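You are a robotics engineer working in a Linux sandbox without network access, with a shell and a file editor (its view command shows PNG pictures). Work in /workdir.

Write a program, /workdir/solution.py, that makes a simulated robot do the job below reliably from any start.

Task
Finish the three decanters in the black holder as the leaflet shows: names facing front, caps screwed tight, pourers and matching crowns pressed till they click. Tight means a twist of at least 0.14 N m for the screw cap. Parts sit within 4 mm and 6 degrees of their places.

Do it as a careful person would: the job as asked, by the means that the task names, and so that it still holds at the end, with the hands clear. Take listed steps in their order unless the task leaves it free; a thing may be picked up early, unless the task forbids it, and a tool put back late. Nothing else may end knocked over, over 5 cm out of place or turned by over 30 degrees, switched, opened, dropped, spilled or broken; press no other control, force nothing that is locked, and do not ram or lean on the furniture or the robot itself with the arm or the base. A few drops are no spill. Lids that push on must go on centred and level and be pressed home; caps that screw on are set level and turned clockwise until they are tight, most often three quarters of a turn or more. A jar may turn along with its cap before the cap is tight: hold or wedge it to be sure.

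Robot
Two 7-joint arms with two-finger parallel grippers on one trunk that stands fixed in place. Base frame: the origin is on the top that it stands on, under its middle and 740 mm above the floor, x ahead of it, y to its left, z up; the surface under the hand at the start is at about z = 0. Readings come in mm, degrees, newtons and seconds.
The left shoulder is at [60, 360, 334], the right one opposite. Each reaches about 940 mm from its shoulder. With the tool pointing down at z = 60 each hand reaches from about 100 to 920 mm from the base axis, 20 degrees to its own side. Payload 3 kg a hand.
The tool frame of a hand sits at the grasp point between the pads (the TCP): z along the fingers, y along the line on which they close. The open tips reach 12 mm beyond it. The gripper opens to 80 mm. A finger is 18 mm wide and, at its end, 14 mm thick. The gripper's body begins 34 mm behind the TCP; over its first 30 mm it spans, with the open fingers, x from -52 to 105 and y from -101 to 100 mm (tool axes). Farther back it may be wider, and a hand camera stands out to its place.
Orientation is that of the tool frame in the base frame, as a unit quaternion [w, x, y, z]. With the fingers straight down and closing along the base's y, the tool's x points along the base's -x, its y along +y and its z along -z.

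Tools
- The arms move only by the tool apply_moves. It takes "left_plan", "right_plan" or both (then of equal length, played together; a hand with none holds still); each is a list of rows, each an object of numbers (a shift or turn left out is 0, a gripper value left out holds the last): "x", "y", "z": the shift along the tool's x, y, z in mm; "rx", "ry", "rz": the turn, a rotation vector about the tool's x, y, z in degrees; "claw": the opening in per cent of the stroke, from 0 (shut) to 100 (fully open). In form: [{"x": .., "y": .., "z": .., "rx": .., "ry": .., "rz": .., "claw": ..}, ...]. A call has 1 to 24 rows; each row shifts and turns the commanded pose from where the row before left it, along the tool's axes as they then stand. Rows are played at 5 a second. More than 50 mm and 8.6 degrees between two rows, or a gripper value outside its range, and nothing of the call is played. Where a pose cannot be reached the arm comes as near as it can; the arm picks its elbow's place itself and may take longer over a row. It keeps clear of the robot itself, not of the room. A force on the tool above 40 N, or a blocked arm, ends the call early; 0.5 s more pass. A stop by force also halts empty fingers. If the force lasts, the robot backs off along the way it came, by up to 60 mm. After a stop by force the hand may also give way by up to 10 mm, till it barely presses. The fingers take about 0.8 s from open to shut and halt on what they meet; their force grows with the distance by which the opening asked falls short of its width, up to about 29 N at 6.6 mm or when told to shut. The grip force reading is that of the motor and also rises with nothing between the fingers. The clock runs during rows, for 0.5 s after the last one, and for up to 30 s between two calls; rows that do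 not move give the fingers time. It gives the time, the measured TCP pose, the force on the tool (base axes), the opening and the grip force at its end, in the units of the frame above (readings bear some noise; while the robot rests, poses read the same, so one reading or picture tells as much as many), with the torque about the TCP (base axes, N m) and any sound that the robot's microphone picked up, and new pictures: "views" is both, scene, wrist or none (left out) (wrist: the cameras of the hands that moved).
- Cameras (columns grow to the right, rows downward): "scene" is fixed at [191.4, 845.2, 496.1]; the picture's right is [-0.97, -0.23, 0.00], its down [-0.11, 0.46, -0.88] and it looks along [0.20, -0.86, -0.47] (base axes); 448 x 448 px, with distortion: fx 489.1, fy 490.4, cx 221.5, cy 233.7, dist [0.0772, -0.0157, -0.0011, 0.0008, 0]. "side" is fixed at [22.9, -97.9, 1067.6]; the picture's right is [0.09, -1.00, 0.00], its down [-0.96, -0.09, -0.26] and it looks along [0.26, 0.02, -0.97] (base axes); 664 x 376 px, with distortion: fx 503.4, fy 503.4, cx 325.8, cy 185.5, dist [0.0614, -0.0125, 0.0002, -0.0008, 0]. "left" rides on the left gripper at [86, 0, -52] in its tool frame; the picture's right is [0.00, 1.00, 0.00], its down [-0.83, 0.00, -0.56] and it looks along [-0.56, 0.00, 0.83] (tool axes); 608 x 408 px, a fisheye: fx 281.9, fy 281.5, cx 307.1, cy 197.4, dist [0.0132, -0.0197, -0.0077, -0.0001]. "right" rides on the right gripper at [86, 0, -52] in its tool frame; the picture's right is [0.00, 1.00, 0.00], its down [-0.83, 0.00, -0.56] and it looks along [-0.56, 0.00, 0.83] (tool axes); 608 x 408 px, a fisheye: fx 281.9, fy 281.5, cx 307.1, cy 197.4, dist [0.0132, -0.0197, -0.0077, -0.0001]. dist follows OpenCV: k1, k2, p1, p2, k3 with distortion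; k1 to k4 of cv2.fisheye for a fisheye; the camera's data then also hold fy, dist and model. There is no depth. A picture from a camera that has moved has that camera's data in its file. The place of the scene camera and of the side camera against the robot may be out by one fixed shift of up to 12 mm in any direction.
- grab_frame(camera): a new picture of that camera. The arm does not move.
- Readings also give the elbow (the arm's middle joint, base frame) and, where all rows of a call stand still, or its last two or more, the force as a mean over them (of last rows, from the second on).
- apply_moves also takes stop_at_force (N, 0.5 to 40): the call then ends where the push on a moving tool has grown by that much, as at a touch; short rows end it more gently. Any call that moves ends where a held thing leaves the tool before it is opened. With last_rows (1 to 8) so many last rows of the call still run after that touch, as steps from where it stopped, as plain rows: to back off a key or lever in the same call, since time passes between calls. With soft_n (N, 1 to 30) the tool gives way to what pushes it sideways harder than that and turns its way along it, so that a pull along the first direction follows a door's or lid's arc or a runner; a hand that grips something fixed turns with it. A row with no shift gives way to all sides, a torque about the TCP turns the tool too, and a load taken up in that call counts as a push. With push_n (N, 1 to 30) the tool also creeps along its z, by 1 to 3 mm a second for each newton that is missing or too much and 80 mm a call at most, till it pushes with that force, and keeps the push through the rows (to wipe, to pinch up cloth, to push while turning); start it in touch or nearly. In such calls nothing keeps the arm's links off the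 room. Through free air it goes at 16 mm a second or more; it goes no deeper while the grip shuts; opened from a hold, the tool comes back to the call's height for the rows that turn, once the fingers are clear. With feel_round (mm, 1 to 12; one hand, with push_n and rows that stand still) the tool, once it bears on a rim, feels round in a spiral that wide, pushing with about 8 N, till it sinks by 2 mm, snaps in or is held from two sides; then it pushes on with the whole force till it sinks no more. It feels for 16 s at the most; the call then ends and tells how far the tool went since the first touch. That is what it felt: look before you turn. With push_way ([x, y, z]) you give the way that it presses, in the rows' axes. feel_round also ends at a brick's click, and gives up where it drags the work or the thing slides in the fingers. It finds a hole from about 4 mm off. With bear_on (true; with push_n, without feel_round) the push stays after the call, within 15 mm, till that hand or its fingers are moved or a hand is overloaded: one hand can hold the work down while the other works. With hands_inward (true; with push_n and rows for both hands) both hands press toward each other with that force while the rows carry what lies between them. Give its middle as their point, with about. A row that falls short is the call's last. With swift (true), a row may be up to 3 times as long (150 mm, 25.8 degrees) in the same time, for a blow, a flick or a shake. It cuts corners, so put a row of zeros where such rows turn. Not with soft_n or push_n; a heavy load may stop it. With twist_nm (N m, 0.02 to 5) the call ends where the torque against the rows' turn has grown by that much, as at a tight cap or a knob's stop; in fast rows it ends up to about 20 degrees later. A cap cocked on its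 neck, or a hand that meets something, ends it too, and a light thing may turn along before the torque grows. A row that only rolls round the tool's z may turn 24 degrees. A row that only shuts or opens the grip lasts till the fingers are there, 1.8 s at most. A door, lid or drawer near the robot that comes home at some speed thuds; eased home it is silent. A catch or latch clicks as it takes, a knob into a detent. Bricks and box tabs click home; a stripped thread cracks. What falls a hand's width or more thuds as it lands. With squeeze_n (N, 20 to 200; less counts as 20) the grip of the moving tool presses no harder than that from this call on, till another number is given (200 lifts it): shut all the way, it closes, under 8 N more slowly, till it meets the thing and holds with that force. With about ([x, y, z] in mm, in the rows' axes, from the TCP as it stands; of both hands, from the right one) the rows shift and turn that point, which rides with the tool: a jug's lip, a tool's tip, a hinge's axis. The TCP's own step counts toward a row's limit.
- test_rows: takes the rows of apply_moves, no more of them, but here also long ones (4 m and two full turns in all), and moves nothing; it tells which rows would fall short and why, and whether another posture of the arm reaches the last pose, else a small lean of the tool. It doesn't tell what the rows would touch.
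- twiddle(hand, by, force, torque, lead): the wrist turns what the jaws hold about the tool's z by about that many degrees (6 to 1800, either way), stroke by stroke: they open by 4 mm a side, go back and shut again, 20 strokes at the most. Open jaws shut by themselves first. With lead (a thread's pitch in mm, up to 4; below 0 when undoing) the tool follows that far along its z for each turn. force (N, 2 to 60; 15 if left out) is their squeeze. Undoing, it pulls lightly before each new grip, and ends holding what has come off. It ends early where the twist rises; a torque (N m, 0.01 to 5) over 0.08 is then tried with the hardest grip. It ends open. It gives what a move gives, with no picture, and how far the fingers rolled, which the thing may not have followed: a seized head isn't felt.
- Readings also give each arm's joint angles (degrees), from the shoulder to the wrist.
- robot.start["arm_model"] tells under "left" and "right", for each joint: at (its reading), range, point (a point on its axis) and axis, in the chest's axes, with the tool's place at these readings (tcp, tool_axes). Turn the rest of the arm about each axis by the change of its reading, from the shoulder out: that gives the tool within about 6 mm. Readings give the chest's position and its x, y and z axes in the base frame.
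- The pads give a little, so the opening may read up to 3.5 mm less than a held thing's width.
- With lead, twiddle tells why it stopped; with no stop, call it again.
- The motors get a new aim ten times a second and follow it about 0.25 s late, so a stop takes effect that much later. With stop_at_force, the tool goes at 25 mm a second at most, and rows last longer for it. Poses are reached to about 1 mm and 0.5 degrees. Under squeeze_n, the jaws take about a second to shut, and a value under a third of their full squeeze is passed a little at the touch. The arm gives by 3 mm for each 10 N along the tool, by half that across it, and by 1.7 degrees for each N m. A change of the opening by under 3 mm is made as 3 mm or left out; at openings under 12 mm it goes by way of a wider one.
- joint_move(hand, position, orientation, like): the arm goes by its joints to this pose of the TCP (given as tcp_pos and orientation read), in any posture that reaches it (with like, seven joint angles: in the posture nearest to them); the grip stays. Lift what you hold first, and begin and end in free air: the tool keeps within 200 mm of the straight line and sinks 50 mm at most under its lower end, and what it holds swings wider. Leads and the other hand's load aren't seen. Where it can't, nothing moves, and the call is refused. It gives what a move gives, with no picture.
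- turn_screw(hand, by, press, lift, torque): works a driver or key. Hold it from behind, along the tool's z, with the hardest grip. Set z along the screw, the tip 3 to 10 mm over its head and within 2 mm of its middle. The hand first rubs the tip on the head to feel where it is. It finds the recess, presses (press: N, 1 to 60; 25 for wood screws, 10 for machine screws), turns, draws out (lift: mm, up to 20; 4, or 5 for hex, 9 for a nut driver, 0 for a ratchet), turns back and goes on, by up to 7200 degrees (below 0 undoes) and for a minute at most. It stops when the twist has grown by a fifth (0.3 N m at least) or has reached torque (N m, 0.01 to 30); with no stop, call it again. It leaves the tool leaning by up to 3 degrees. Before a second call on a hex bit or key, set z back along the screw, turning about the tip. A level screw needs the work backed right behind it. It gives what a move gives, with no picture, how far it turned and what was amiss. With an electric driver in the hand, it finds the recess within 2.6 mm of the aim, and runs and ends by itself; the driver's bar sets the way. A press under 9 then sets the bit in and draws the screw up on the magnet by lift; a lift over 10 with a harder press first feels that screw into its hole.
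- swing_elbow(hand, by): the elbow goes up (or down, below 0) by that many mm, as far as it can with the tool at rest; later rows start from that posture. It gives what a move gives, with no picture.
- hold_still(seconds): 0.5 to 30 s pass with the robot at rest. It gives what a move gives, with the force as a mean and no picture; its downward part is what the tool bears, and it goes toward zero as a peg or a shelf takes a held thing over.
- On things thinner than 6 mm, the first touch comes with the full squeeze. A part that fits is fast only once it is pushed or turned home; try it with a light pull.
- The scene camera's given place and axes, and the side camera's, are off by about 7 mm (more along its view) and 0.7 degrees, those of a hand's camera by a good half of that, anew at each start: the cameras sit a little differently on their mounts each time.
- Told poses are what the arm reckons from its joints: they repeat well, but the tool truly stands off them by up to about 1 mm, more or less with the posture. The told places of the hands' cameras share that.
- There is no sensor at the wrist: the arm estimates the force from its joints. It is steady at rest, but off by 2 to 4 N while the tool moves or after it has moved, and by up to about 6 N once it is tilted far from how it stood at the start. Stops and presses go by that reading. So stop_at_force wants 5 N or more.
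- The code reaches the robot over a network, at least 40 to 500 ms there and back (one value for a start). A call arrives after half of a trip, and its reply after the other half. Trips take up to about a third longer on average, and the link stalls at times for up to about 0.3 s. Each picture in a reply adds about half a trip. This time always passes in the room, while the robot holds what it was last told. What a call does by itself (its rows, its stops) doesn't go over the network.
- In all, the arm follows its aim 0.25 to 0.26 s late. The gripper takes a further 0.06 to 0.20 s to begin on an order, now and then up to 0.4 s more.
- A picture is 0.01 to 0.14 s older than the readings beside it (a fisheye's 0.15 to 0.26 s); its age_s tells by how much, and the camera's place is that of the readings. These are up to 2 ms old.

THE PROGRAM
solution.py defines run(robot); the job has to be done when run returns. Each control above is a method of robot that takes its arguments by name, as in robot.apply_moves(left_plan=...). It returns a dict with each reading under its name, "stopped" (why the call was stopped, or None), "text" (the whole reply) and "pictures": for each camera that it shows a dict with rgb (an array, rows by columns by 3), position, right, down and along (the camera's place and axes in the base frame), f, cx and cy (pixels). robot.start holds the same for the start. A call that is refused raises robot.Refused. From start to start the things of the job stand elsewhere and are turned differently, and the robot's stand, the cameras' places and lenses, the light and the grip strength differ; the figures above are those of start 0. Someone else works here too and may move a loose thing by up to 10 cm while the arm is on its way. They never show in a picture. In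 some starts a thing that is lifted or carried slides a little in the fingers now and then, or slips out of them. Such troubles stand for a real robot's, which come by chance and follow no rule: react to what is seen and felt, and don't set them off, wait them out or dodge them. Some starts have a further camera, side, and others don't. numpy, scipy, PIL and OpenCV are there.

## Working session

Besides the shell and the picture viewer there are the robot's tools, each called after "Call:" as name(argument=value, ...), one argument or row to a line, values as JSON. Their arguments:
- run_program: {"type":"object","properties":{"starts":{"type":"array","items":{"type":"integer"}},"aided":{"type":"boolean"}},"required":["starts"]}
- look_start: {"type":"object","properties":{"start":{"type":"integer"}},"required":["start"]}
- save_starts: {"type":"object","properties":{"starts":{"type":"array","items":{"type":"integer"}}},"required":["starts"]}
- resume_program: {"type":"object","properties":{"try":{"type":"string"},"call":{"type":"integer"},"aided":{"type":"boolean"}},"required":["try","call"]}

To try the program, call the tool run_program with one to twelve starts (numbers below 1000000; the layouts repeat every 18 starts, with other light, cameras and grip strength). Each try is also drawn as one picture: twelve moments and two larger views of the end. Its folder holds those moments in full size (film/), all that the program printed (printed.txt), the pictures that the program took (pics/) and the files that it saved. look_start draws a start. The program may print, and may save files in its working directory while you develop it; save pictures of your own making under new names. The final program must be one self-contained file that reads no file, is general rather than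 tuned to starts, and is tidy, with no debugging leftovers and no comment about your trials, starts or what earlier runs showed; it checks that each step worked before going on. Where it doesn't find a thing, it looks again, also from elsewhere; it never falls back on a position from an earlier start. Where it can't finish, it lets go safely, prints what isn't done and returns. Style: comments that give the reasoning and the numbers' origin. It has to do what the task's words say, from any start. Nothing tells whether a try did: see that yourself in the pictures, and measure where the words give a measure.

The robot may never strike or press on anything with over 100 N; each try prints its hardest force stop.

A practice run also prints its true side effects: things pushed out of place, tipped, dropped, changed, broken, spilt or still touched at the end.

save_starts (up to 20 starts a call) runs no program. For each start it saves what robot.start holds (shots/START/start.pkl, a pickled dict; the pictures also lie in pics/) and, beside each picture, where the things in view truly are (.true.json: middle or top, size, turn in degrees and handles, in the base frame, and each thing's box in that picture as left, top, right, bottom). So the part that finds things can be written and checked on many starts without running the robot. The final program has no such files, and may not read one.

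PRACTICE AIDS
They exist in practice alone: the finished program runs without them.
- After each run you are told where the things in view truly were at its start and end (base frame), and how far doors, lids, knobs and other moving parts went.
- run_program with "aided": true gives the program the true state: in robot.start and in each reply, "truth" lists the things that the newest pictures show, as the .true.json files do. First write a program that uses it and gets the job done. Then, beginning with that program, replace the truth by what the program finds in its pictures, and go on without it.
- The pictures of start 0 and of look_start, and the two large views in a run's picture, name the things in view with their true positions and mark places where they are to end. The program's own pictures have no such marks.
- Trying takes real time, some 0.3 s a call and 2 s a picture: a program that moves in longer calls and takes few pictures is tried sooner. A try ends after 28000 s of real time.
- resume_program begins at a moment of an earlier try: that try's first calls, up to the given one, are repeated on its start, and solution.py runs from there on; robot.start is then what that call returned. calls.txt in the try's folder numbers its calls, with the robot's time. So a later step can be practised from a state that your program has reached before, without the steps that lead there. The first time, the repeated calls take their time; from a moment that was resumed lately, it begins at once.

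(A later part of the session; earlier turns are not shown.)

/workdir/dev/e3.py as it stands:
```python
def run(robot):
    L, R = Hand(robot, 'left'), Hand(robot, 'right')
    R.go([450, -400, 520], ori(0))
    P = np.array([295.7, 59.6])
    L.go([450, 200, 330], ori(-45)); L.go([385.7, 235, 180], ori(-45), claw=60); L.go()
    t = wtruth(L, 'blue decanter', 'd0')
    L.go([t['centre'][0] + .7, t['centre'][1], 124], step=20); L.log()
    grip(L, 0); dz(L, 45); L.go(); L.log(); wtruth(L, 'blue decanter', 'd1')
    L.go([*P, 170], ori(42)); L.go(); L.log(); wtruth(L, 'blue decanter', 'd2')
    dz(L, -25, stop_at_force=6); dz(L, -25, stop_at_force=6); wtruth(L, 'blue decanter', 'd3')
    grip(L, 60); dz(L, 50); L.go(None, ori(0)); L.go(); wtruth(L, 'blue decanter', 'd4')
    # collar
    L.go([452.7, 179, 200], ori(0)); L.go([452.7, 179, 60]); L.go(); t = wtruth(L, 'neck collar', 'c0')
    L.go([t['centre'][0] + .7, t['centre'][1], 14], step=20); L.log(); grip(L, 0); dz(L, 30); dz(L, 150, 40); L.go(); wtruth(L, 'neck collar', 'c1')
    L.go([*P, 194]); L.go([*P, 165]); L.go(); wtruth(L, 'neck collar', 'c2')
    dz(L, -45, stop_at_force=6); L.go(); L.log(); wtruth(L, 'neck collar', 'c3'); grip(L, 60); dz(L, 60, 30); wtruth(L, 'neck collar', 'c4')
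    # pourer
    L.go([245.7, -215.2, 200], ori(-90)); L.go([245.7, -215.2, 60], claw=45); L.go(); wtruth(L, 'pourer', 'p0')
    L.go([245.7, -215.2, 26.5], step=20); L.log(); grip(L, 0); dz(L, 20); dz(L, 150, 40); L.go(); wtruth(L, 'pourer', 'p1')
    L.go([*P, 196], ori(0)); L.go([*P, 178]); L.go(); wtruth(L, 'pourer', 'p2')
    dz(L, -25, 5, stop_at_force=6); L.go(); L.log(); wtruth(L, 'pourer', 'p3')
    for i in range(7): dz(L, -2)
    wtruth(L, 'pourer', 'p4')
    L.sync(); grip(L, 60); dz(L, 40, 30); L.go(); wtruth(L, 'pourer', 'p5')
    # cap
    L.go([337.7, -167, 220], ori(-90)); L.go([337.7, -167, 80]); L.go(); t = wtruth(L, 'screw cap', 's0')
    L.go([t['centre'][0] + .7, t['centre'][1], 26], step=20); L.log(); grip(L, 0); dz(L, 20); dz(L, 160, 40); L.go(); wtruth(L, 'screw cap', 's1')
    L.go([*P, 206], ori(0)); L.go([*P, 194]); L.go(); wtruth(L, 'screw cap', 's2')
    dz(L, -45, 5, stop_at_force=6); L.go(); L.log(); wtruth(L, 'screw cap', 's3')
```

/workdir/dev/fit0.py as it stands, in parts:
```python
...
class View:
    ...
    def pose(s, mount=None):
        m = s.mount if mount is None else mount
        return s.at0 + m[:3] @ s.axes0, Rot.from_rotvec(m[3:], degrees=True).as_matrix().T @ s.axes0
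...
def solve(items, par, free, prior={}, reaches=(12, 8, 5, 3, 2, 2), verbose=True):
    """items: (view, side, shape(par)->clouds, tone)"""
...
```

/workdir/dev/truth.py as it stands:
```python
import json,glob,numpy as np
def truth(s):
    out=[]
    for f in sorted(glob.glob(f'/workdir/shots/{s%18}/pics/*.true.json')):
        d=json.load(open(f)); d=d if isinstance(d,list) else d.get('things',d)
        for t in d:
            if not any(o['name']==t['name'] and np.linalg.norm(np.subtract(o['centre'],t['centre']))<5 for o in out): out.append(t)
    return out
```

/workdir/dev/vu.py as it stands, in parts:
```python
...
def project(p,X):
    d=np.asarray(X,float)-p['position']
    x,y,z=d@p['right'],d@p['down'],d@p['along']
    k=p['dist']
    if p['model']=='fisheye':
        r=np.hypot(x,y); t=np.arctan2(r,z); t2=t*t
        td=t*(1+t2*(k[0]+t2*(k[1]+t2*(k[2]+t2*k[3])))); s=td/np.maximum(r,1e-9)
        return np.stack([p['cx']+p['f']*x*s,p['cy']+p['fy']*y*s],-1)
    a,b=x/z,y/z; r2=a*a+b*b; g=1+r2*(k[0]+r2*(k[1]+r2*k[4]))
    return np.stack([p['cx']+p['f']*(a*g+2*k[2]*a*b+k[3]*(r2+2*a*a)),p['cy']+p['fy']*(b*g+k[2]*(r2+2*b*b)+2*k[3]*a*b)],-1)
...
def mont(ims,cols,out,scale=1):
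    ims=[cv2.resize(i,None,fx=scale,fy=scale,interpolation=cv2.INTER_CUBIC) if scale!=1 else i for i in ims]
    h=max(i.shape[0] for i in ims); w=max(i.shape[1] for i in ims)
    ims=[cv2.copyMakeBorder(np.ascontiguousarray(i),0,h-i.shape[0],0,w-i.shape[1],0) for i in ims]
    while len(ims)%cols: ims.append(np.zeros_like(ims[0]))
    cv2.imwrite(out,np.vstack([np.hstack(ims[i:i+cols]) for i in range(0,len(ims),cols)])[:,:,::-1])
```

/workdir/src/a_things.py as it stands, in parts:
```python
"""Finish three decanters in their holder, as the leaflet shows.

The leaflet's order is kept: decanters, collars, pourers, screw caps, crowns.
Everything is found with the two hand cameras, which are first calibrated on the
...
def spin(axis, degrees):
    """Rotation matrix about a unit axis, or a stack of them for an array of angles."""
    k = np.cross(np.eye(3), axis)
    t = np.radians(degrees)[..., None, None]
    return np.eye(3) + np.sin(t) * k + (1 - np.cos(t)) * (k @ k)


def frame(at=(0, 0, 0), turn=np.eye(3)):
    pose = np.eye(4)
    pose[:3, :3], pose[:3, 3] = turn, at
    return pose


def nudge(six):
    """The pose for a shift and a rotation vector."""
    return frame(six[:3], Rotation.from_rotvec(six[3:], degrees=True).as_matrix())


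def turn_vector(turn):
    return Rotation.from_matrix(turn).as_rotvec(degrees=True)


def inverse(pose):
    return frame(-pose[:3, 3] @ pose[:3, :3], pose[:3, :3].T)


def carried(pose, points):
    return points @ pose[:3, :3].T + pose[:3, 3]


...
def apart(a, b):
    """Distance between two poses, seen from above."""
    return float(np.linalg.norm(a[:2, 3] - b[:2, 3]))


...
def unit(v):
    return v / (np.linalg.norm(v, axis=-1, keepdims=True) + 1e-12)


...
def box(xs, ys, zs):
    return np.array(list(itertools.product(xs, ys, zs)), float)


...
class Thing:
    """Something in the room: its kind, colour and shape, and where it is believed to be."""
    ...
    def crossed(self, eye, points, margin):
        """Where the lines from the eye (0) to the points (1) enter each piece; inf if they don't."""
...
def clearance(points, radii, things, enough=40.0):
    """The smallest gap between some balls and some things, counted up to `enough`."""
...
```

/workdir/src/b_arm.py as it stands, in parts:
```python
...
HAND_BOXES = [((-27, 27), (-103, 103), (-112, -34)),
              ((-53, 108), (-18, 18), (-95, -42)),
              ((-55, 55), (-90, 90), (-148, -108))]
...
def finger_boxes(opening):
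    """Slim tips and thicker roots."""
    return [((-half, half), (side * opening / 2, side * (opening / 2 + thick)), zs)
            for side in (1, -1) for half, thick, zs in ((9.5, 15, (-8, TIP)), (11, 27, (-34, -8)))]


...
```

View /workdir/tmp/a.png

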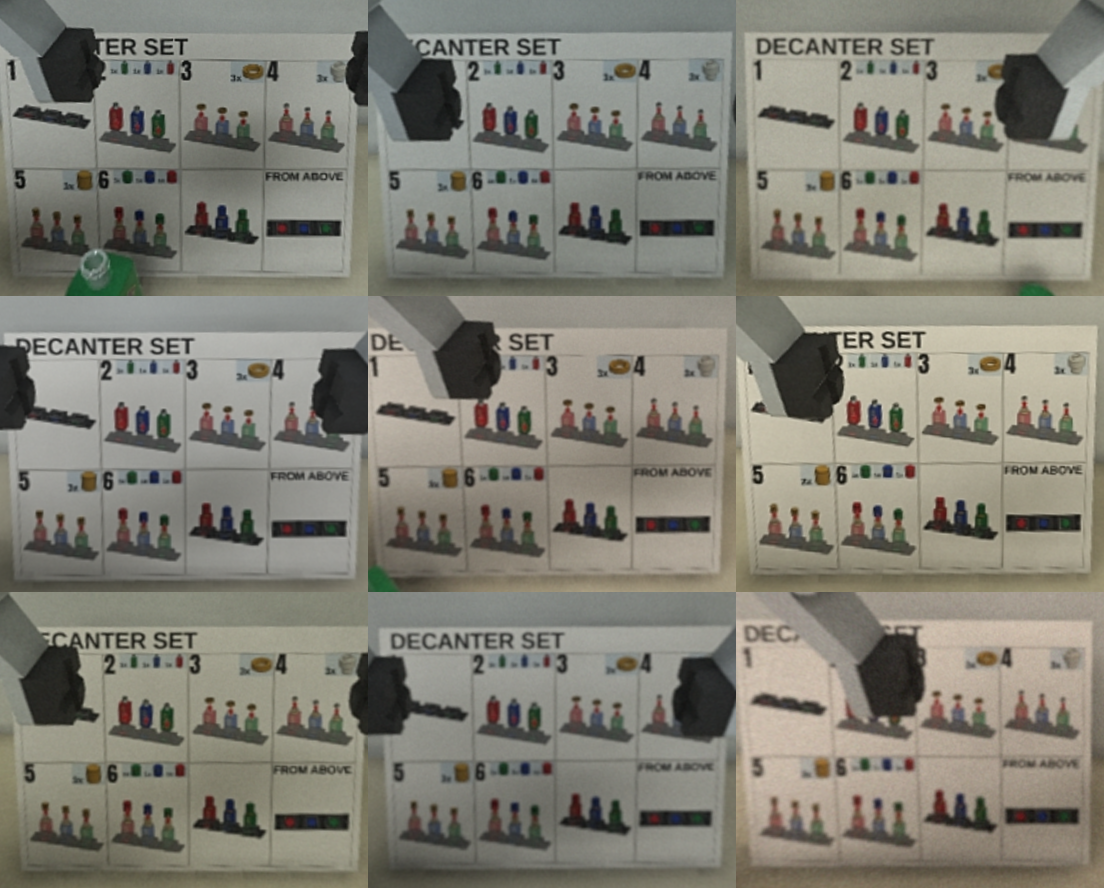

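```bash
cd /workdir; cat > src/c_vision.py <<'EOF'
# -------------------------------------------------------------------- vision

# How strongly a pixel has each colour. The channels are scaled so that the table is (1, 1, 1).
TONES = {
    'red': lambda r, g, b: np.minimum(r - g, r + b - 2 * g) / 2,
    'green': lambda r, g, b: g - np.maximum(r, b),
    'blue': lambda r, g, b: (b - np.maximum(r, g)) / 2,
    'gold': lambda r, g, b: np.minimum(r, g) - b + np.clip(g - 1.3, 0, 0.4),   # it may glare
    'wood': lambda r, g, b: r - b,
    'pale': lambda r, g, b: b - (r + g) / 2,
    'black': lambda r, g, b: 1 - (r + g + b) / 3,
}
# A pixel counts as having a colour if its tone passes this share of its brightness.
SHARES = {'red': 0.15, 'green': 0.2, 'blue': 0.15, 'gold': 0.25, 'wood': 0.3, 'pale': 0.05, 'black': 1.0}


class View:
    """One picture from a hand's fisheye camera."""

    def __init__(self, picture, arm):
        self.arm, self.tool, self.raw = arm, arm.pose, picture['rgb']
        self.told = frame(picture['position'], np.c_[picture['right'], picture['down'], picture['along']])
        self.focal = np.array([picture['f'], picture['fy']])
        self.centre = np.array([picture['cx'], picture['cy']])
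        self.angles = np.linspace(0, 1.25, 500)
        self.radii = self.angles * np.polyval([*picture['dist'][3::-1], 1], self.angles ** 2)
        self.tones = {}

        # The picture ends at a circle, and the hand's fingers and body hide a part of it.
        rows, columns = self.raw.shape[:2]
        pixels = np.mgrid[1:columns:3, 1:rows:3].T
        rays = self.rays(pixels.reshape(-1, 2))
        hand = Thing('hand', pose=arm.pose, pieces=[box(*b) for b in HAND_BOXES[:1] + finger_boxes(arm.width)])
        free = np.isinf(hand.crossed(self.eye, self.eye + rays, 1.5)).all(0) & (rays @ self.told[:3, 2] > 0.53)
        self.free = cv2.resize(free.reshape(pixels.shape[:2]).astype(np.uint8), (columns, rows),
                               interpolation=cv2.INTER_NEAREST) > 0
        self.free[:3] = self.free[-3:] = self.free[:, :3] = self.free[:, -3:] = False

        # Exposure and colour cast vary: most of what lies below the hand is table.
        below = self.raw[1::3, 1::3].reshape(-1, 3)[free & (rays[:, 2] < -0.6)].astype(np.float32) + 1
        light = below.mean(1)
        table = below[(light > 0.6 * np.percentile(light, 75)) & (below.min(1) > 0.5 * below.max(1))]
        self.white = np.median(table / table.mean(1, keepdims=True), axis=0) * np.median(table.mean(1))

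    @property
    def camera(self):
        return self.told @ self.arm.mount

    @property
    def eye(self):
        return self.camera[:3, 3]

    def project(self, points, camera=None):
        local = carried(inverse(self.camera if camera is None else camera), points)
        across = np.hypot(local[..., 0], local[..., 1]) + 1e-9
        radius = np.interp(np.arctan2(across, local[..., 2]), self.angles, self.radii)
        return self.centre + self.focal * local[..., :2] * (radius / across)[..., None]

    def rays(self, pixels):
        flat = (pixels - self.centre) / self.focal
        angle = np.interp(np.linalg.norm(flat, axis=-1), self.radii, self.angles)[..., None]
        return np.concatenate([unit(flat) * np.sin(angle), np.cos(angle)], -1) @ self.camera[:3, :3].T

    def tone(self, colour):
        """The colour's strength in each pixel, and whether it is enough to count."""
        if colour not in self.tones:
            rgb = cv2.GaussianBlur(self.raw / self.white.astype(np.float32), (0, 0), 0.6)
            tone = TONES[colour](*np.moveaxis(rgb, 2, 0))
            self.tones[colour] = tone, tone > SHARES[colour] * np.clip(rgb.mean(2), 0.3, 1.0)
        return self.tones[colour]

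    @staticmethod
    def sample(image, pixels, smooth=0):
        return ndimage.map_coordinates(image, [pixels[..., 1], pixels[..., 0]], order=smooth, mode='nearest')

    def shows(self, points, others=()):
        """Which points are in the picture and hidden neither by the hand nor by other things."""
        seen = self.sample(self.free, self.project(points))
        for thing in others:
            towards = thing.middle - self.eye
            if (np.linalg.norm(np.cross(unit(points - self.eye), towards), axis=1) < thing.size + 3).any():
                seen &= (thing.crossed(self.eye, points, 1.5) > 1).all(0)
        return seen

    def outline(self, thing, others=()):
        """Visible points on a thing's outline, their pixels, and the outward normals there."""
        ahead = unit(thing.middle - self.eye)
        right = unit(np.cross(ahead, [0.31, 0.57, 0.76]))   # any direction off the line of sight
        axes = np.array([right, np.cross(ahead, right), ahead])
        points, tangents = [], []
        for index, piece in enumerate(thing.pieces[:TRACED.get(thing.kind)]):
            corners = carried(thing.pose, piece)
            local = (corners - self.eye) @ axes.T
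            flat = (local[:, :2] / np.maximum(local[:, 2:], 1) * self.focal).astype(np.float32)
            loop = cv2.convexHull(flat, returnPoints=False)[:, 0]
            loop = np.r_[loop, loop[0]]
            run = np.r_[0, np.cumsum(np.linalg.norm(np.diff(flat[loop], axis=0), axis=1))]
            marks = np.linspace(0, run[-1], int(np.clip(run[-1] / 3, 24, 200)), endpoint=False)
            on = np.stack([np.interp(marks, run, corners[loop, k]) for k in range(3)], 1)
            along = np.diff(corners[loop], axis=0)[np.searchsorted(run, marks, 'right') - 1]
            clear = np.isinf(np.delete(thing.crossed(self.eye, on, 0.7), index, axis=0)).all(0)
            points.append(on[clear])
            tangents.append(unit(along[clear]))
        points, tangents = np.vstack(points), np.vstack(tangents)
        seen = self.shows(points, others)
        pixels = self.project(points[seen])
        along = unit(self.project(points[seen] + 0.1 * tangents[seen]) - pixels)
        return points[seen], pixels, np.c_[along[:, 1], -along[:, 0]]

    def edges(self, thing, others, reach):
        """Where the thing's colour really ends, within `reach` pixels of its expected outline."""
        points, pixels, normals = self.outline(thing, others)
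        steps = np.arange(-reach - 2, reach + 2.1, 0.5)
        line = pixels[:, None] + steps[:, None] * normals[:, None]
        sideways = np.c_[-normals[:, 1], normals[:, 0]][:, None]
        tone, has = self.tone(thing.colour)
        profile = np.mean([self.sample(tone, line + k * sideways, 1) for k in (-1, 0, 1)], axis=0)
        fall = -ndimage.gaussian_filter1d(profile, 1.2, axis=1, order=1, mode='nearest')
        inside = self.sample(has, line)
        usable = (inside[:, :-8] | inside[:, 2:-6]) & self.sample(self.free, line[:, 8:])
        best = np.argmax(fall[:, 4:-4] * usable * np.exp(-0.3 * (steps[4:-4] / reach) ** 2), axis=1)
        each = np.arange(len(best))
        before, peak, after = (fall[each, best + k] for k in (3, 4, 5))
        offset = steps[best + 4] + 0.25 * (before - after) / np.minimum(before - 2 * peak + after, -1e-6)
        good = usable[each, best] & (peak > 0.012) & (peak >= before) & (peak >= after)
        return points[good], (pixels + offset[:, None] * normals)[good], normals[good]


# Only a decanter's body is coloured; its neck is clear glass.
TRACED = {'decanter': 1}


def fit(thing, views, sway, others=(), reaches=(6, 3, 2), mounts=()):
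    """Move a thing until its outline lies on the edges in the views.

    `sway` says how far it may plausibly be off, along and about its own axes (0: not at all).
    The camera mounts of the arms in `mounts` are adjusted along with it. Returns the number
    of edge points that agree with the result to within a pixel.
    """
    start, mounted = thing.pose, [arm.mount for arm in mounts]
    scale = np.r_[sway, [6, 6, 6, 1, 1, 1] * len(mounts)].astype(float)
    state, loose = np.zeros(len(scale)), np.flatnonzero(scale)

    def apply(values):
        thing.pose = start @ nudge(values[:6])
        for k, arm in enumerate(mounts):
            arm.mount = mounted[k] @ nudge(values[6 * k + 6:6 * k + 12])

    def misses(values):
        apply(values)
        return np.concatenate([((view.project(carried(thing.pose, points)) - pixels) * normals).sum(1)
                               for view, points, pixels, normals in found])

    for reach in reaches:
        found = []
        for view in views:
            points, pixels, normals = view.edges(thing, others, reach)
            found.append((view, carried(inverse(thing.pose), points), pixels, normals))
        miss = misses(state)
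        slopes = np.stack([(misses(state + 0.02 * np.eye(len(state))[k]) - miss) / 0.02 for k in loose], 1)
        step = np.zeros(len(loose))
        for spread in np.geomspace(reach, max(0.4, reach / 6), 6):   # ever less heed for stray edges
            weight = 1 / (1 + ((miss + slopes @ step) / spread) ** 2)
            step = -np.linalg.solve(slopes.T * weight @ slopes + np.diag(scale[loose] ** -2),
                                    slopes.T @ (weight * miss) + state[loose] / scale[loose] ** 2)
        state[loose] += step
        miss = misses(state)
    thing.miss = miss  #DBG
    thing.found = found  #DBG
    return int((np.abs(miss) < 1).sum())


# The table as a map with 4 mm cells, over all that the arms reach.
MAP = np.stack(np.meshgrid(np.arange(-40, 700, 4.0), np.arange(-640, 660, 4.0), indexing='ij'), -1)


def find_slab(views, colour, height, inner, outer, yaws):
    """The best pose for a coloured rectangle on the table, and how well it matches (up to 1).

    `inner` and `outer` are (x from, x to, half width): the colour is in the first and
    not in the rest of the second.
    """
    points = np.dstack([MAP, np.full(MAP.shape[:2], height)])
    votes, counts = 0.0, 1e-3
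    for view in views:
        pixels = view.project(points)
        seen = view.sample(view.free, pixels)
        votes, counts = votes + (view.sample(view.tone(colour)[1], pixels) & seen), counts + seen
    share = (votes / counts).astype(np.float32)
    cells = np.stack(np.meshgrid(*[np.arange(-260, 261, 4.0)] * 2, indexing='ij'), -1)
    best = (-1, None)
    for yaw in yaws:
        x, y = np.moveaxis(cells @ spin(Z, yaw)[:2, :2], 2, 0)
        within, around = ((x > a) & (x < b) & (np.abs(y) < half) for a, b, half in (inner, outer))
        around &= ~within
        match = cv2.filter2D(share, -1, within / within.sum() - around / around.sum(),
                             borderType=cv2.BORDER_REPLICATE)
        if match.max() > best[0]:
            best = (match.max(), frame([*MAP.reshape(-1, 2)[match.argmax()], 0], spin(Z, yaw)))
    return best[1], float(best[0])


EOF
cat > dev/off.py <<'EOF'
# offline harness: loads the source without the debug hooks
import pickle,glob,sys,time,re
sys.path.insert(0,'/workdir/dev')
from truth import truth
from vu import mont
for f in sorted(glob.glob('/workdir/src/[a-y]_*.py')): exec(compile(open(f).read(),f,'exec'))
class FA: pass
def load(run,idx=None,mounts=False):
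    arms={s:FA() for s in ('left','right')}
    for s,a in arms.items(): a.mount=np.eye(4); a.side=s
    V=[]
    for f in sorted(glob.glob(f'/workdir/runs/{run}/v*.pkl')):
        if idx and int(f[-7:-4]) not in idx: continue
        d=pickle.load(open(f,'rb')); a=arms[d['side']]; a.pose=d['pose']; a.width=d['width']
        if mounts: a.mount=d['mount']
        v=View(d['pic'],a); v.truth=d['truth']; v.n=int(f[-7:-4]); V.append(v)
    return arms,V
def six(T): return np.r_[T[:3,3],turn_vector(T[:3,:3])].round(2).tolist()
def drawfit(thing,k=0,scale=3,pad=12):
    view,pts,e,n=thing.found[k]
    if not len(e): return np.zeros((10,10,3),np.uint8)
    p=view.project(carried(thing.pose,pts)); o=view.outline(thing)[1]
    al=np.vstack([e,o]); lo=np.maximum(al.min(0).astype(int)-pad,0); hi=al.max(0).astype(int)+pad
    im=cv2.resize(view.raw[lo[1]:hi[1],lo[0]:hi[0]],None,fx=scale,fy=scale,interpolation=cv2.INTER_CUBIC)
    for q in o: cv2.circle(im,tuple(((q-lo+.5)*scale).astype(int)),0,(255,255,255))
    for a,b,nn in zip(e,p,n):
        x=(a-b)@nn; cv2.line(im,tuple(((b-lo+.5)*scale).astype(int)),tuple(((b+nn*x*3-lo+.5)*scale).astype(int)),(255,0,255) if abs(x)>.7 else (0,255,255))
    return im[::-1,::-1]
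EOF
cat > tmp/h.py <<'EOF'
exec(open('dev/off.py').read())
cal={}
for s in (0,1,2,3,5,6,7,8,9):
    t0=time.time(); arms,V=load(f'014_start{s}'); t1=time.time()
    hi=[V[i] for i in (0,1,2,7,8,9)]
    P,m=find_slab(hi,'black',15,(-42,42,184),(-70,70,212),range(-90,90,3)); t2=time.time()
    H=Thing('holder','black',P)
    n=fit(H,V,(10,10,0,0,0,3),reaches=(12,8,5,3,2,2),mounts=list(arms.values())); t3=time.time()
    print(s,'match',round(m,2),six(H.pose),n,len(H.miss),np.median(np.abs(H.miss)).round(2),'L',six(arms['left'].mount),'R',six(arms['right'].mount),round(t1-t0,1),round(t2-t1,1),round(t3-t2,1))
    P,m=find_slab(hi,'wood',14,(-22,22,85),(-42,42,105),range(-90,90,5)); K=Thing('rack','wood',P); n=fit(K,V,(10,10,0,0,0,5),others=[H])
    L,m2=find_slab(hi,'pale',0,(0,40,210),(-40,40,250),range(-30,31,2)); t=[t for t in truth(s) if 'leaflet' in t['name']][0]
    print('    rack',round(m,2),six(K.pose),n,'leaf',round(m2,2),carried(L,np.array([96,0,0])).round(),six(L)[5],t['centre'],t['yaw']+90)
    cal[s]=(arms['left'].mount,arms['right'].mount,H.pose,K.pose,L)
    if s==9:
        ims=[]
        for i in (1,6):
            v=V[i]; im=v.raw.copy(); im[~v.free]=im[~v.free]//2+np.uint8([0,60,0]); ims.append(im[::-1,::-1])
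        mont(ims,2,'tmp/a.png')
pickle.dump(cal,open('tmp/cal.pkl','wb'))
EOF
python3 tmp/h.py
```

```text
0 match 0.91 [294.65, -38.26, 0.0, 0.0, 0.0, 0.03] 1705 1796 0.17 L [0.82, 0.93, -2.5, 0.21, -0.34, 0.33] R [-2.26, -1.42, -2.34, 0.08, -0.08, 0.04] 1.2 0.4 0.4
    rack 0.57 [244.49, -369.65, 0.0, 0.0, 0.0, -0.09] 327 leaf 0.84 [548.  48.   0.] 0.0 [550.0, 49.0, 133.0] 1.0
1 match 0.86 [294.08, 58.86, 0.0, 0.0, 0.0, 0.02] 2095 2169 0.17 L [2.4, 3.13, -4.34, 0.34, 0.17, 0.5] R [-2.32, 1.48, -2.56, 0.21, 0.76, 0.12] 1.0 0.5 0.5
    rack 0.58 [244.05, -271.49, 0.0, 0.0, 0.0, 0.06] 515 leaf 0.92 [612.  47.   0.] 2.0 [610.0, 46.0, 133.0] 2.0
2 match 0.89 [293.76, -40.33, 0.0, 0.0, 0.0, -0.11] 1876 2024 0.19 L [-1.27, 1.05, -2.03, -0.13, 0.1, -0.31] R [1.57, -1.0, 3.9, 0.16, -0.23, -0.19] 1.0 0.4 0.4
    rack 0.59 [242.93, -371.91, 0.0, 0.0, 0.0, -0.24] 353 leaf 0.94 [616. -80.   0.] 0.0 [617.0, -75.0, 133.0] 0.0
3 match 0.88 [293.93, 59.39, 0.0, 0.0, 0.0, 0.05] 1869 1986 0.24 L [-0.03, 0.46, 0.7, -0.69, 0.05, -0.08] R [1.8, -0.73, 5.31, 0.19, 0.18, 0.17] 1.0 0.4 0.4
    rack 0.56 [243.92, -271.07, 0.0, 0.0, 0.0, -0.12] 462 leaf 0.92 [608. -13.   0.] 2.0 [608.0, -14.0, 133.0] 1.0
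5 match 0.86 [295.03, -39.46, 0.0, 0.0, 0.0, 0.05] 1884 1937 0.19 L [-0.16, 1.71, 2.33, 0.04, -0.32, 0.12] R [-0.07, -1.78, 2.74, 0.43, 0.07, 0.37] 1.0 0.4 0.4
    rack 0.53 [244.99, -371.42, 0.0, 0.0, 0.0, -0.15] 318 leaf 0.88 [556.  95.   0.] 4.0 [555.0, 94.0, 133.0] 3.0
6 match 0.83 [295.32, 9.87, 0.0, 0.0, 0.0, -0.03] 2116 2145 0.18 L [0.06, -1.87, 2.69, -0.21, 0.04, 0.18] R [-3.86, 5.43, 6.52, -0.41, 0.19, 0.32] 1.0 0.4 0.5
    rack 0.56 [245.06, -320.85, 0.0, 0.0, 0.0, -0.07] 456 leaf 0.89 [620.  79.   0.] 4.0 [617.0, 80.0, 133.0] 4.0
7 match 0.93 [294.23, -38.39, 0.0, 0.0, 0.0, 0.03] 1970 2037 0.21 L [1.38, 3.55, -4.44, 0.19, 0.63, 0.03] R [0.12, -0.68, 3.03, 0.13, 0.14, 0.2] 1.0 0.4 0.4
    rack 0.59 [244.34, -369.49, 0.0, 0.0, 0.0, -0.16] 357 leaf 0.89 [596.  27.   0.] 2.0 [594.0, 26.0, 133.0] 3.0
8 match 0.89 [296.74, -39.78, 0.0, 0.0, 0.0, -0.01] 1533 1630 0.25 L [4.34, -0.32, -9.24, -0.04, -0.06, -0.01] R [-3.3, -1.03, 1.02, 0.4, 0.02, 0.4] 1.0 0.4 0.4
    rack 0.56 [246.6, -372.44, 0.0, 0.0, 0.0, -0.27] 271 leaf 0.93 [632. -25.   0.] 2.0 [628.0, -26.0, 133.0] 1.0
9 match 0.8 [293.97, 59.71, 0.0, 0.0, 0.0, -0.03] 1894 1988 0.26 L [3.76, -3.32, -2.65, 0.14, -0.34, -0.13] R [2.04, 1.97, 0.48, -0.44, -0.18, 0.56] 1.0 0.4 0.4
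    rack 0.56 [243.74, -270.62, 0.0, 0.0, 0.0, -0.06] 453 leaf 0.9 [628. 172.   0.] 0.0 [628.0, 167.0, 133.0] 1.0
```

View /workdir/tmp/a.png

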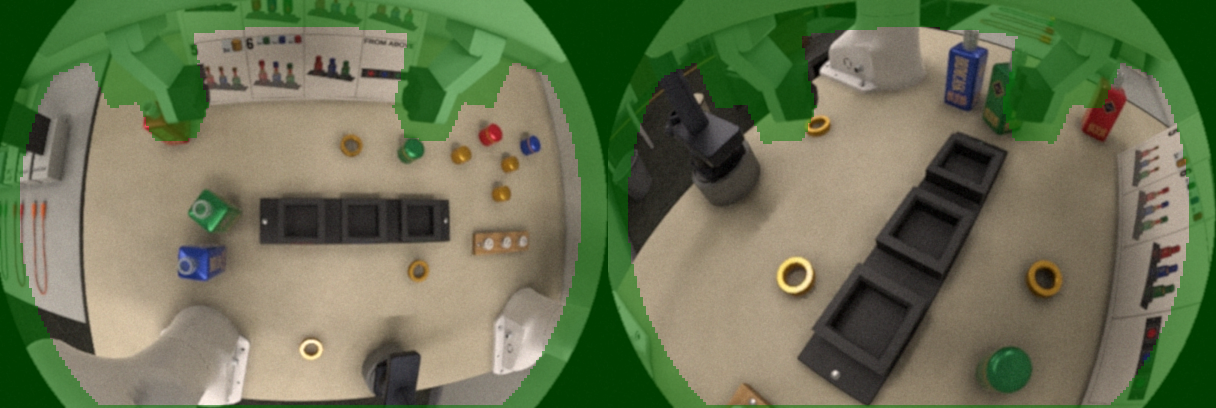

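```bash
cd /workdir; cat >> src/c_vision.py <<'EOF'
def likeness(thing, views, others=()):
    """How well the thing's colour fills its outline and stops there: 1 at best, None if unseen."""
    scores, weights = [], []
    for view in views:
        points, pixels, normals = view.outline(thing, others)
        middle, range_ = view.project(thing.middle), np.linalg.norm(thing.middle - view.eye)
        if len(points) < 10 or np.linalg.norm(normals.mean(0)) > 0.7:   # only one side shows
            continue
        has = view.tone(thing.colour)[1]
        inward = (0.17,) if thing.kind == 'collar' else (0.17, 0.4)     # a collar is a ring
        inside = np.mean([view.sample(has, pixels + (middle - pixels) * f) for f in inward])
        outside = view.sample(has, pixels + normals * (2 + 3 * view.focal[0] / range_)).mean()
        scores.append(inside - outside)
        weights.append(len(points) / range_)
    return float(np.average(scores, weights=weights)) if scores else None


def blob_spots(thing, views):
    """Places on the table where a patch of the thing's colour and about its size was seen."""
    spots = []
    height = thing.middle[2]
    for view in views:
        mask = (view.tone(thing.colour)[1] & view.free).astype(np.uint8)
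        _, _, stats, centres = cv2.connectedComponentsWithStats(mask)
        for area, ray in zip(stats[1:, cv2.CC_STAT_AREA], view.rays(centres[1:])):
            range_ = (height - view.eye[2]) / min(ray[2], -1e-3)
            spot = (view.eye + range_ * ray)[:2]
            share = area / (np.pi * (thing.size * view.focal[0] / range_) ** 2)
            if 0.12 < share < 1.5 and (spot > MAP[0, 0]).all() and (spot < MAP[-1, -1]).all():
                spots.append(spot)
    groups = []
    for spot in spots:
        group = next((g for g in groups if np.linalg.norm(g[0] - spot) < 0.4 * thing.size), None)
        if group is None:
            groups.append([spot])
        else:
            group.append(spot)
    return [np.median(group, axis=0) for group in groups]


def search(kind, colour, views, others):
    """Free-standing things of a kind in the views, as (likeness, thing), the best first."""
    square = kind == 'decanter'
    found = []
    for spot in blob_spots(Thing(kind, colour), views):
        thing = Thing(kind, colour, frame([*spot, 0]))
        if clearance(thing.middle[None], 0, others) < 4 or (likeness(thing, views, others) or 0) < 0.1:
            continue
        tries = []
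        for yaw in (0, 30, 60) if square else (0,):
            thing = Thing(kind, colour, frame([*spot, 0], spin(Z, yaw)))
            agreeing = fit(thing, views, (15, 15, 0, 0, 0, 20 * square), others, (14, 8, 4, 2))
            tries.append((agreeing, thing))
        thing = max(tries, key=lambda pair: pair[0])[1]
        found.append((likeness(thing, views, others) or 0, thing))
    return sorted(found, key=lambda pair: -pair[0])


def name_evidence(decanter, views, others):
    """Above 0 if the name is on the decanter's x faces, below 0 if on its y faces; 1 is ample.

    The name runs in gold down the middle of two opposite faces. From 39 to 55 mm above the
    foot the other two are plain. The strips beside the name show the bare glass for comparison.
    """
    evidence = 0.0
    for view, quarter in itertools.product(views, range(4)):
        face = decanter.pose @ frame(turn=spin(Z, 90 * quarter))
        strips = [carried(face, box([26], across, np.arange(39, 56, 2)))
                  for across in (np.arange(-7, 8, 2), (-18, -16, 16, 18))]
        sight = view.eye - strips[0].mean(0)
        facing = unit(sight) @ face[:3, 0]
        if facing < 0.25 or not view.shows(np.vstack(strips), others).all():
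            continue
        tone, has = view.tone(decanter.colour)
        middle, bare = (view.project(strip) for strip in strips)
        if view.sample(has, bare).mean() > 0.8:
            kept = view.sample(tone, middle, 1).mean() / view.sample(tone, bare, 1).mean()
            named = np.clip((0.7 - kept) / 0.25, -1, 1)
            decanter.log = getattr(decanter, 'log', []) + [(quarter, round(float(kept), 2), round(float(facing), 2))]  #DBG
            evidence += named * (-1) ** quarter * facing * 400 / max(np.linalg.norm(sight), 250)
    return evidence


EOF
cat > tmp/h.py <<'EOF'
exec(open('dev/off.py').read())
cal=pickle.load(open('tmp/cal.pkl','rb'))
NM={'decanter':'%s decanter','crown':'%s crown','cap':'screw cap','collar':'neck collar'}
K={0:[],1:[]}
for s in (0,1,2,3,5,6,7,8,9):
    arms,V=load(f'014_start{s}'); arms['left'].mount,arms['right'].mount,hp,kp,lp=cal[s]; T=truth(s)
    others=[Thing('holder','black',hp),Thing('rack','wood',kp),Thing('leaflet','pale',lp)]; t0=time.time(); out=''
    for kind,cols,n in (('decanter',('red','blue','green'),1),('crown',('red','blue','green'),1),('cap',('gold',),3),('collar',('gold',),3)):
        for c in cols:
            F=search(kind,c,V,others); keep=[]; rej=0
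            for sc,t in F:
                if len(keep)<n and all(apart(t.pose,k.pose)>25 for k in keep):
                    keep.append(t); nm=NM[kind].replace('%s',c); tt=min([x for x in T if x['name']==nm],key=lambda x:np.linalg.norm(np.array(x['centre'][:2])-t.pose[:2,3])); e=t.pose[:2,3]-tt['centre'][:2]
                    out+=f' {kind[:3]}{c[0]} {sc:.2f}({e[0]:.0f},{e[1]:.0f})'
                    if kind=='decanter':
                        ev=name_evidence(t,V,others); yaw=six(t.pose)[5]+(90 if ev>0 else 0); out+=f'y{(yaw-tt["yaw"]+90)%180-90:.1f}e{abs(ev):.1f}'
                        for q,k,f in t.log: K[int((q%2==0)==(ev>0))].append(k)
                elif all(apart(t.pose,k.pose)>25 for k in keep): rej=max(rej,sc)
            if rej>.25: out+=f' REJ{rej:.2f}'
            others+=keep
    print(s,round(time.time()-t0,1),out)
for k in K: print(k,np.percentile(K[k],[0,2,10,50,90,98,100]))
EOF
python3 tmp/h.py
```

```text
0 4.6  decr 0.92(0,2)y3.1e4.3 decb 0.68(-0,2)y1.7e5.1 decg 0.80(0,1)y-0.5e6.1 cror 0.92(-2,3) crob 0.94(-1,1) crog 0.93(-1,1) capg 1.00(0,0) capg 0.95(-0,1) capg 0.95(-0,1) REJ0.75 colg 1.00(-0,1) colg 1.00(-0,1) colg 1.00(-0,1)
1 4.6  decr 0.87(-1,-0)y6.8e3.4 decb 0.88(-1,0)y1.1e3.1 decg 0.88(-0,0)y-1.8e3.5 cror 0.99(-0,-1) crob 0.96(-1,-2) crog 0.94(-1,-0) capg 1.00(-0,-0) capg 0.97(-0,-1) capg 0.95(-0,-1) REJ0.77 colg 1.00(-1,0) colg 1.00(-1,-0) colg 1.00(-0,-1)
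2 4.6  decr 0.95(1,1)y-7.0e3.3 decb 0.79(-2,1)y-1.9e6.4 REJ0.42 decg 0.82(-0,0)y-0.9e5.7 cror 0.99(-2,-2) REJ0.31 crob 0.95(-1,-2) crog 0.94(-2,-1) capg 1.00(-1,-2) capg 1.00(-2,-2) capg 1.00(-1,-2) REJ0.78 colg 1.00(-1,-1) colg 1.00(-1,-0) colg 1.00(-1,-1)
3 5.2  decr 0.96(-1,1)y-2.8e3.3 decb 0.69(-1,-0)y4.3e5.3 decg 0.83(-0,0)y-3.1e5.5 cror 0.99(-1,-0) crob 0.93(-1,-0) crog 0.94(-2,0) capg 1.00(-1,0) capg 0.96(-0,-1) capg 0.94(-0,-1) REJ0.77 colg 1.00(-2,-0) colg 1.00(-1,0) colg 1.00(-1,0)
5 4.9  decr 0.77(0,0)y-5.2e1.3 REJ0.49 decb 0.71(0,0)y1.5e6.4 decg 0.79(0,1)y1.8e5.9 cror 0.98(1,-0) crob 0.93(0,-0) crog 0.93(0,-0) capg 1.00(-0,-0) capg 1.00(1,-1) capg 1.00(0,-1) REJ0.71 colg 1.00(0,-1) colg 1.00(-1,-0) colg 0.96(-1,-0)
6 4.6  decr 0.88(-0,0)y-1.7e3.0 decb 0.74(0,0)y4.6e5.5 decg 0.85(-2,-9)y6.4e3.1 cror 0.98(0,1) crob 0.94(-1,0) crog 0.95(0,-0) capg 0.97(0,-1) capg 0.92(1,-1) capg 0.88(0,-0) REJ0.75 colg 1.00(-1,0) colg 1.00(0,0) colg 0.97(-0,0)
7 4.1  decr 0.93(-1,2)y-4.1e3.5 decb 0.81(-2,2)y-0.0e6.1 REJ0.43 decg 0.79(-1,2)y1.1e5.7 cror 0.99(-0,2) crob 0.82(-1,2) crog 0.94(-1,1) capg 1.00(-0,0) capg 1.00(-1,1) capg 1.00(-1,1) REJ0.74 colg 1.00(-1,1) colg 1.00(-1,0) colg 1.00(-0,1)
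8 4.8  decr 0.93(2,-0)y-2.8e4.1 decb 0.70(2,-0)y4.2e5.4 decg 0.78(2,-0)y1.7e6.7 REJ0.38 cror 0.99(2,-2) crob 0.93(1,-2) crog 0.92(2,-0) capg 0.99(2,-2) capg 0.98(1,-3) capg 0.96(2,-3) REJ0.72 colg 1.00(1,-1) colg 1.00(1,-1) colg 0.96(2,-1)
9 4.8  decr 0.94(-1,0)y-4.3e2.6 decb 0.83(-1,1)y3.1e3.1 decg 0.69(-1,0)y5.4e3.8 cror 0.99(-2,0) crob 0.94(-2,-1) crog 0.93(-1,1) capg 1.00(-2,-1) capg 1.00(-1,-0) capg 1.00(-1,-1) REJ0.72 colg 1.00(-1,0) colg 1.00(-2,-0) colg 0.97(-2,0)
0 [0.78   0.8924 0.95   1.01   1.12   1.1876 1.24  ]
1 [0.05   0.0766 0.11   0.25   0.568  0.6568 0.69  ]
```

```bash
cd /workdir; cat > tmp/h2.py <<'EOF'
exec(open('dev/off.py').read())
cal=pickle.load(open('tmp/cal.pkl','rb'))
ims=[]
for s,c in ((1,'red'),(6,'blue')):
    arms,V=load(f'014_start{s}'); arms['left'].mount,arms['right'].mount,hp,kp,lp=cal[s]; T=truth(s)
    others=[Thing('holder','black',hp),Thing('rack','wood',kp),Thing('leaflet','pale',lp)]
    tt=[x for x in T if x['name']==c+' decanter'][0]
    t=Thing('decanter',c,frame([*tt['centre'][:2],0],spin(Z,tt['yaw'])))
    for i in range(4):
        n=fit(t,V,(15,15,0,0,0,20),others,(2,2)); print(s,n,len(t.miss),six(t.pose),tt['yaw'],np.median(t.miss).round(2))
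    ims+=[drawfit(t,k,4,8) for k in np.argsort([-len(f[1]) for f in t.found])[:4]]
mont(ims,4,'tmp/a.png',.8)
EOF
python3 tmp/h2.py
```

```text
1 170 184 [312.4, 479.83, 0.0, 0.0, 0.0, -43.54] -46.0 0.26
1 182 200 [312.57, 479.96, 0.0, 0.0, 0.0, -40.84] -46.0 0.27
1 176 196 [312.47, 480.03, 0.0, 0.0, 0.0, -40.11] -46.0 0.26
1 176 191 [312.45, 479.9, 0.0, 0.0, 0.0, -40.19] -46.0 0.21
6 184 197 [191.82, 233.93, 0.0, 0.0, 0.0, 0.66] -1.0 0.1
6 186 200 [191.79, 234.16, 0.0, 0.0, 0.0, 0.85] -1.0 0.08
6 182 194 [191.82, 234.14, 0.0, 0.0, 0.0, 0.86] -1.0 0.1
6 179 192 [191.81, 234.13, 0.0, 0.0, 0.0, 0.91] -1.0 0.1
```

View /workdir/tmp/a.png

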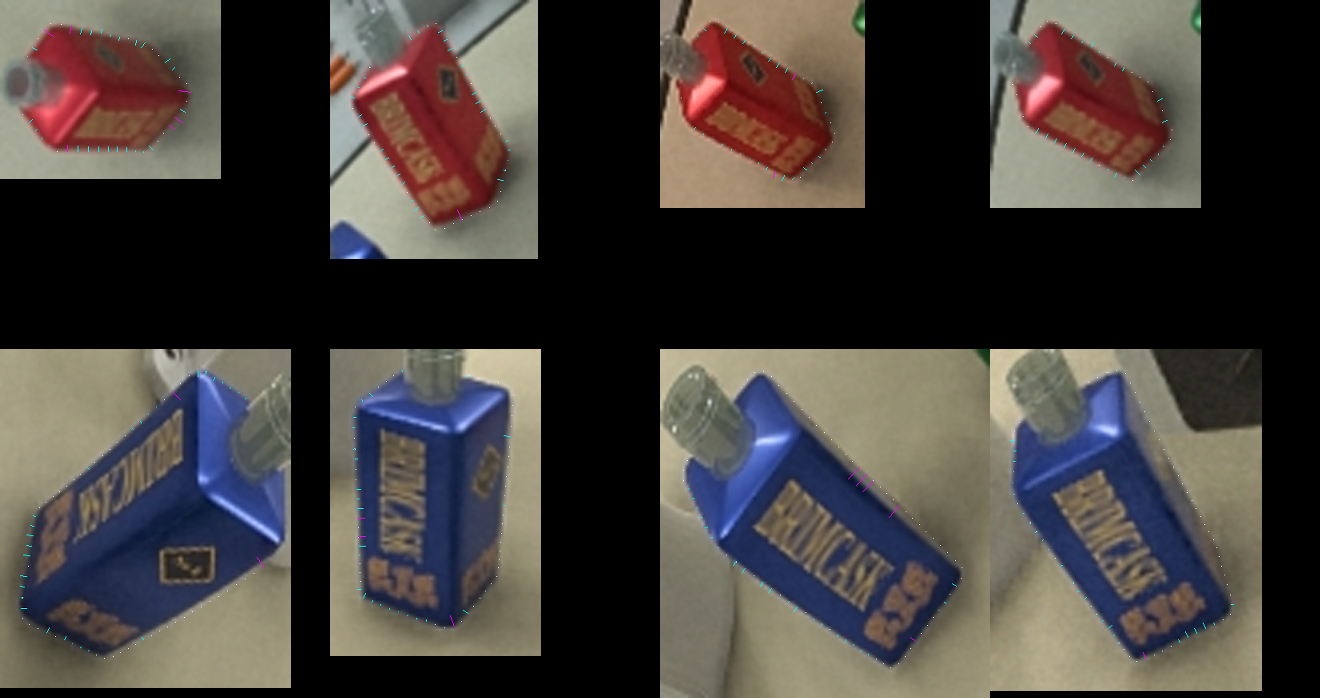

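```bash
cd /workdir; cat > tmp/h2.py <<'EOF'
exec(open('dev/off.py').read())
cal=pickle.load(open('tmp/cal.pkl','rb'))
np.set_printoptions(linewidth=200,precision=2,suppress=True)
for s,c in ((6,'blue'),(1,'red'),(1,'green')):
    arms,V=load(f'014_start{s}'); arms['left'].mount,arms['right'].mount,hp,kp,lp=cal[s]; T=truth(s)
    tt=[x for x in T if x['name']==c+' decanter'][0]
    t=Thing('decanter',c,frame([*tt['centre'][:2],0],spin(Z,tt['yaw'])))
    print([(len(v.outline(t)[0]),len(v.edges(t,[],2)[0])) for v in V])
    v=V[1]; p,px,n=v.outline(t); st=np.arange(-4,4.1,1)
    for k in (5,25,45): print(v.sample(v.tone(c)[0],px[k]+st[:,None]*n[k],1), v.raw[int(px[k,1]-3*n[k,1]),int(px[k,0]-3*n[k,0])]/v.white)
EOF
python3 tmp/h2.py
```

```text
[(50, 14), (49, 8), (31, 1), (75, 21), (0, 0), (68, 29), (67, 28), (23, 10), (43, 14), (28, 7), (0, 0), (71, 12), (49, 13), (22, 9)]
[ 0.1   0.06  0.03  0.01 -0.   -0.   -0.    0.   -0.  ] [0.59 0.6  0.69]
[ 0.33  0.29  0.22  0.13  0.05  0.01 -0.01 -0.01 -0.01] [0.32 0.44 1.08]
[ 0.06  0.05  0.04  0.02  0.01  0.   -0.   -0.01 -0.01] [0.45 0.46 0.58]
[(50, 9), (44, 17), (41, 23), (49, 26), (0, 0), (0, 0), (0, 0), (0, 0), (34, 22), (41, 22), (0, 0), (16, 14), (51, 23), (0, 0)]
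[ 0.14  0.11  0.09  0.07  0.04  0.02  0.   -0.   -0.  ] [0.56 0.31 0.27]
[0.48 0.46 0.42 0.33 0.21 0.11 0.04 0.01 0.  ] [1.27 0.36 0.5 ]Traceback (most recent call last):
  File "/workdir/tmp/h2.py", line 10, in <module>
    for k in (5,25,45): print(v.sample(v.tone(c)[0],px[k]+st[:,None]*n[k],1), v.raw[int(px[k,1]-3*n[k,1]),int(px[k,0]-3*n[k,0])]/v.white)
                                                    ~~^^^
IndexError: index 45 is out of bounds for axis 0 with size 44
```

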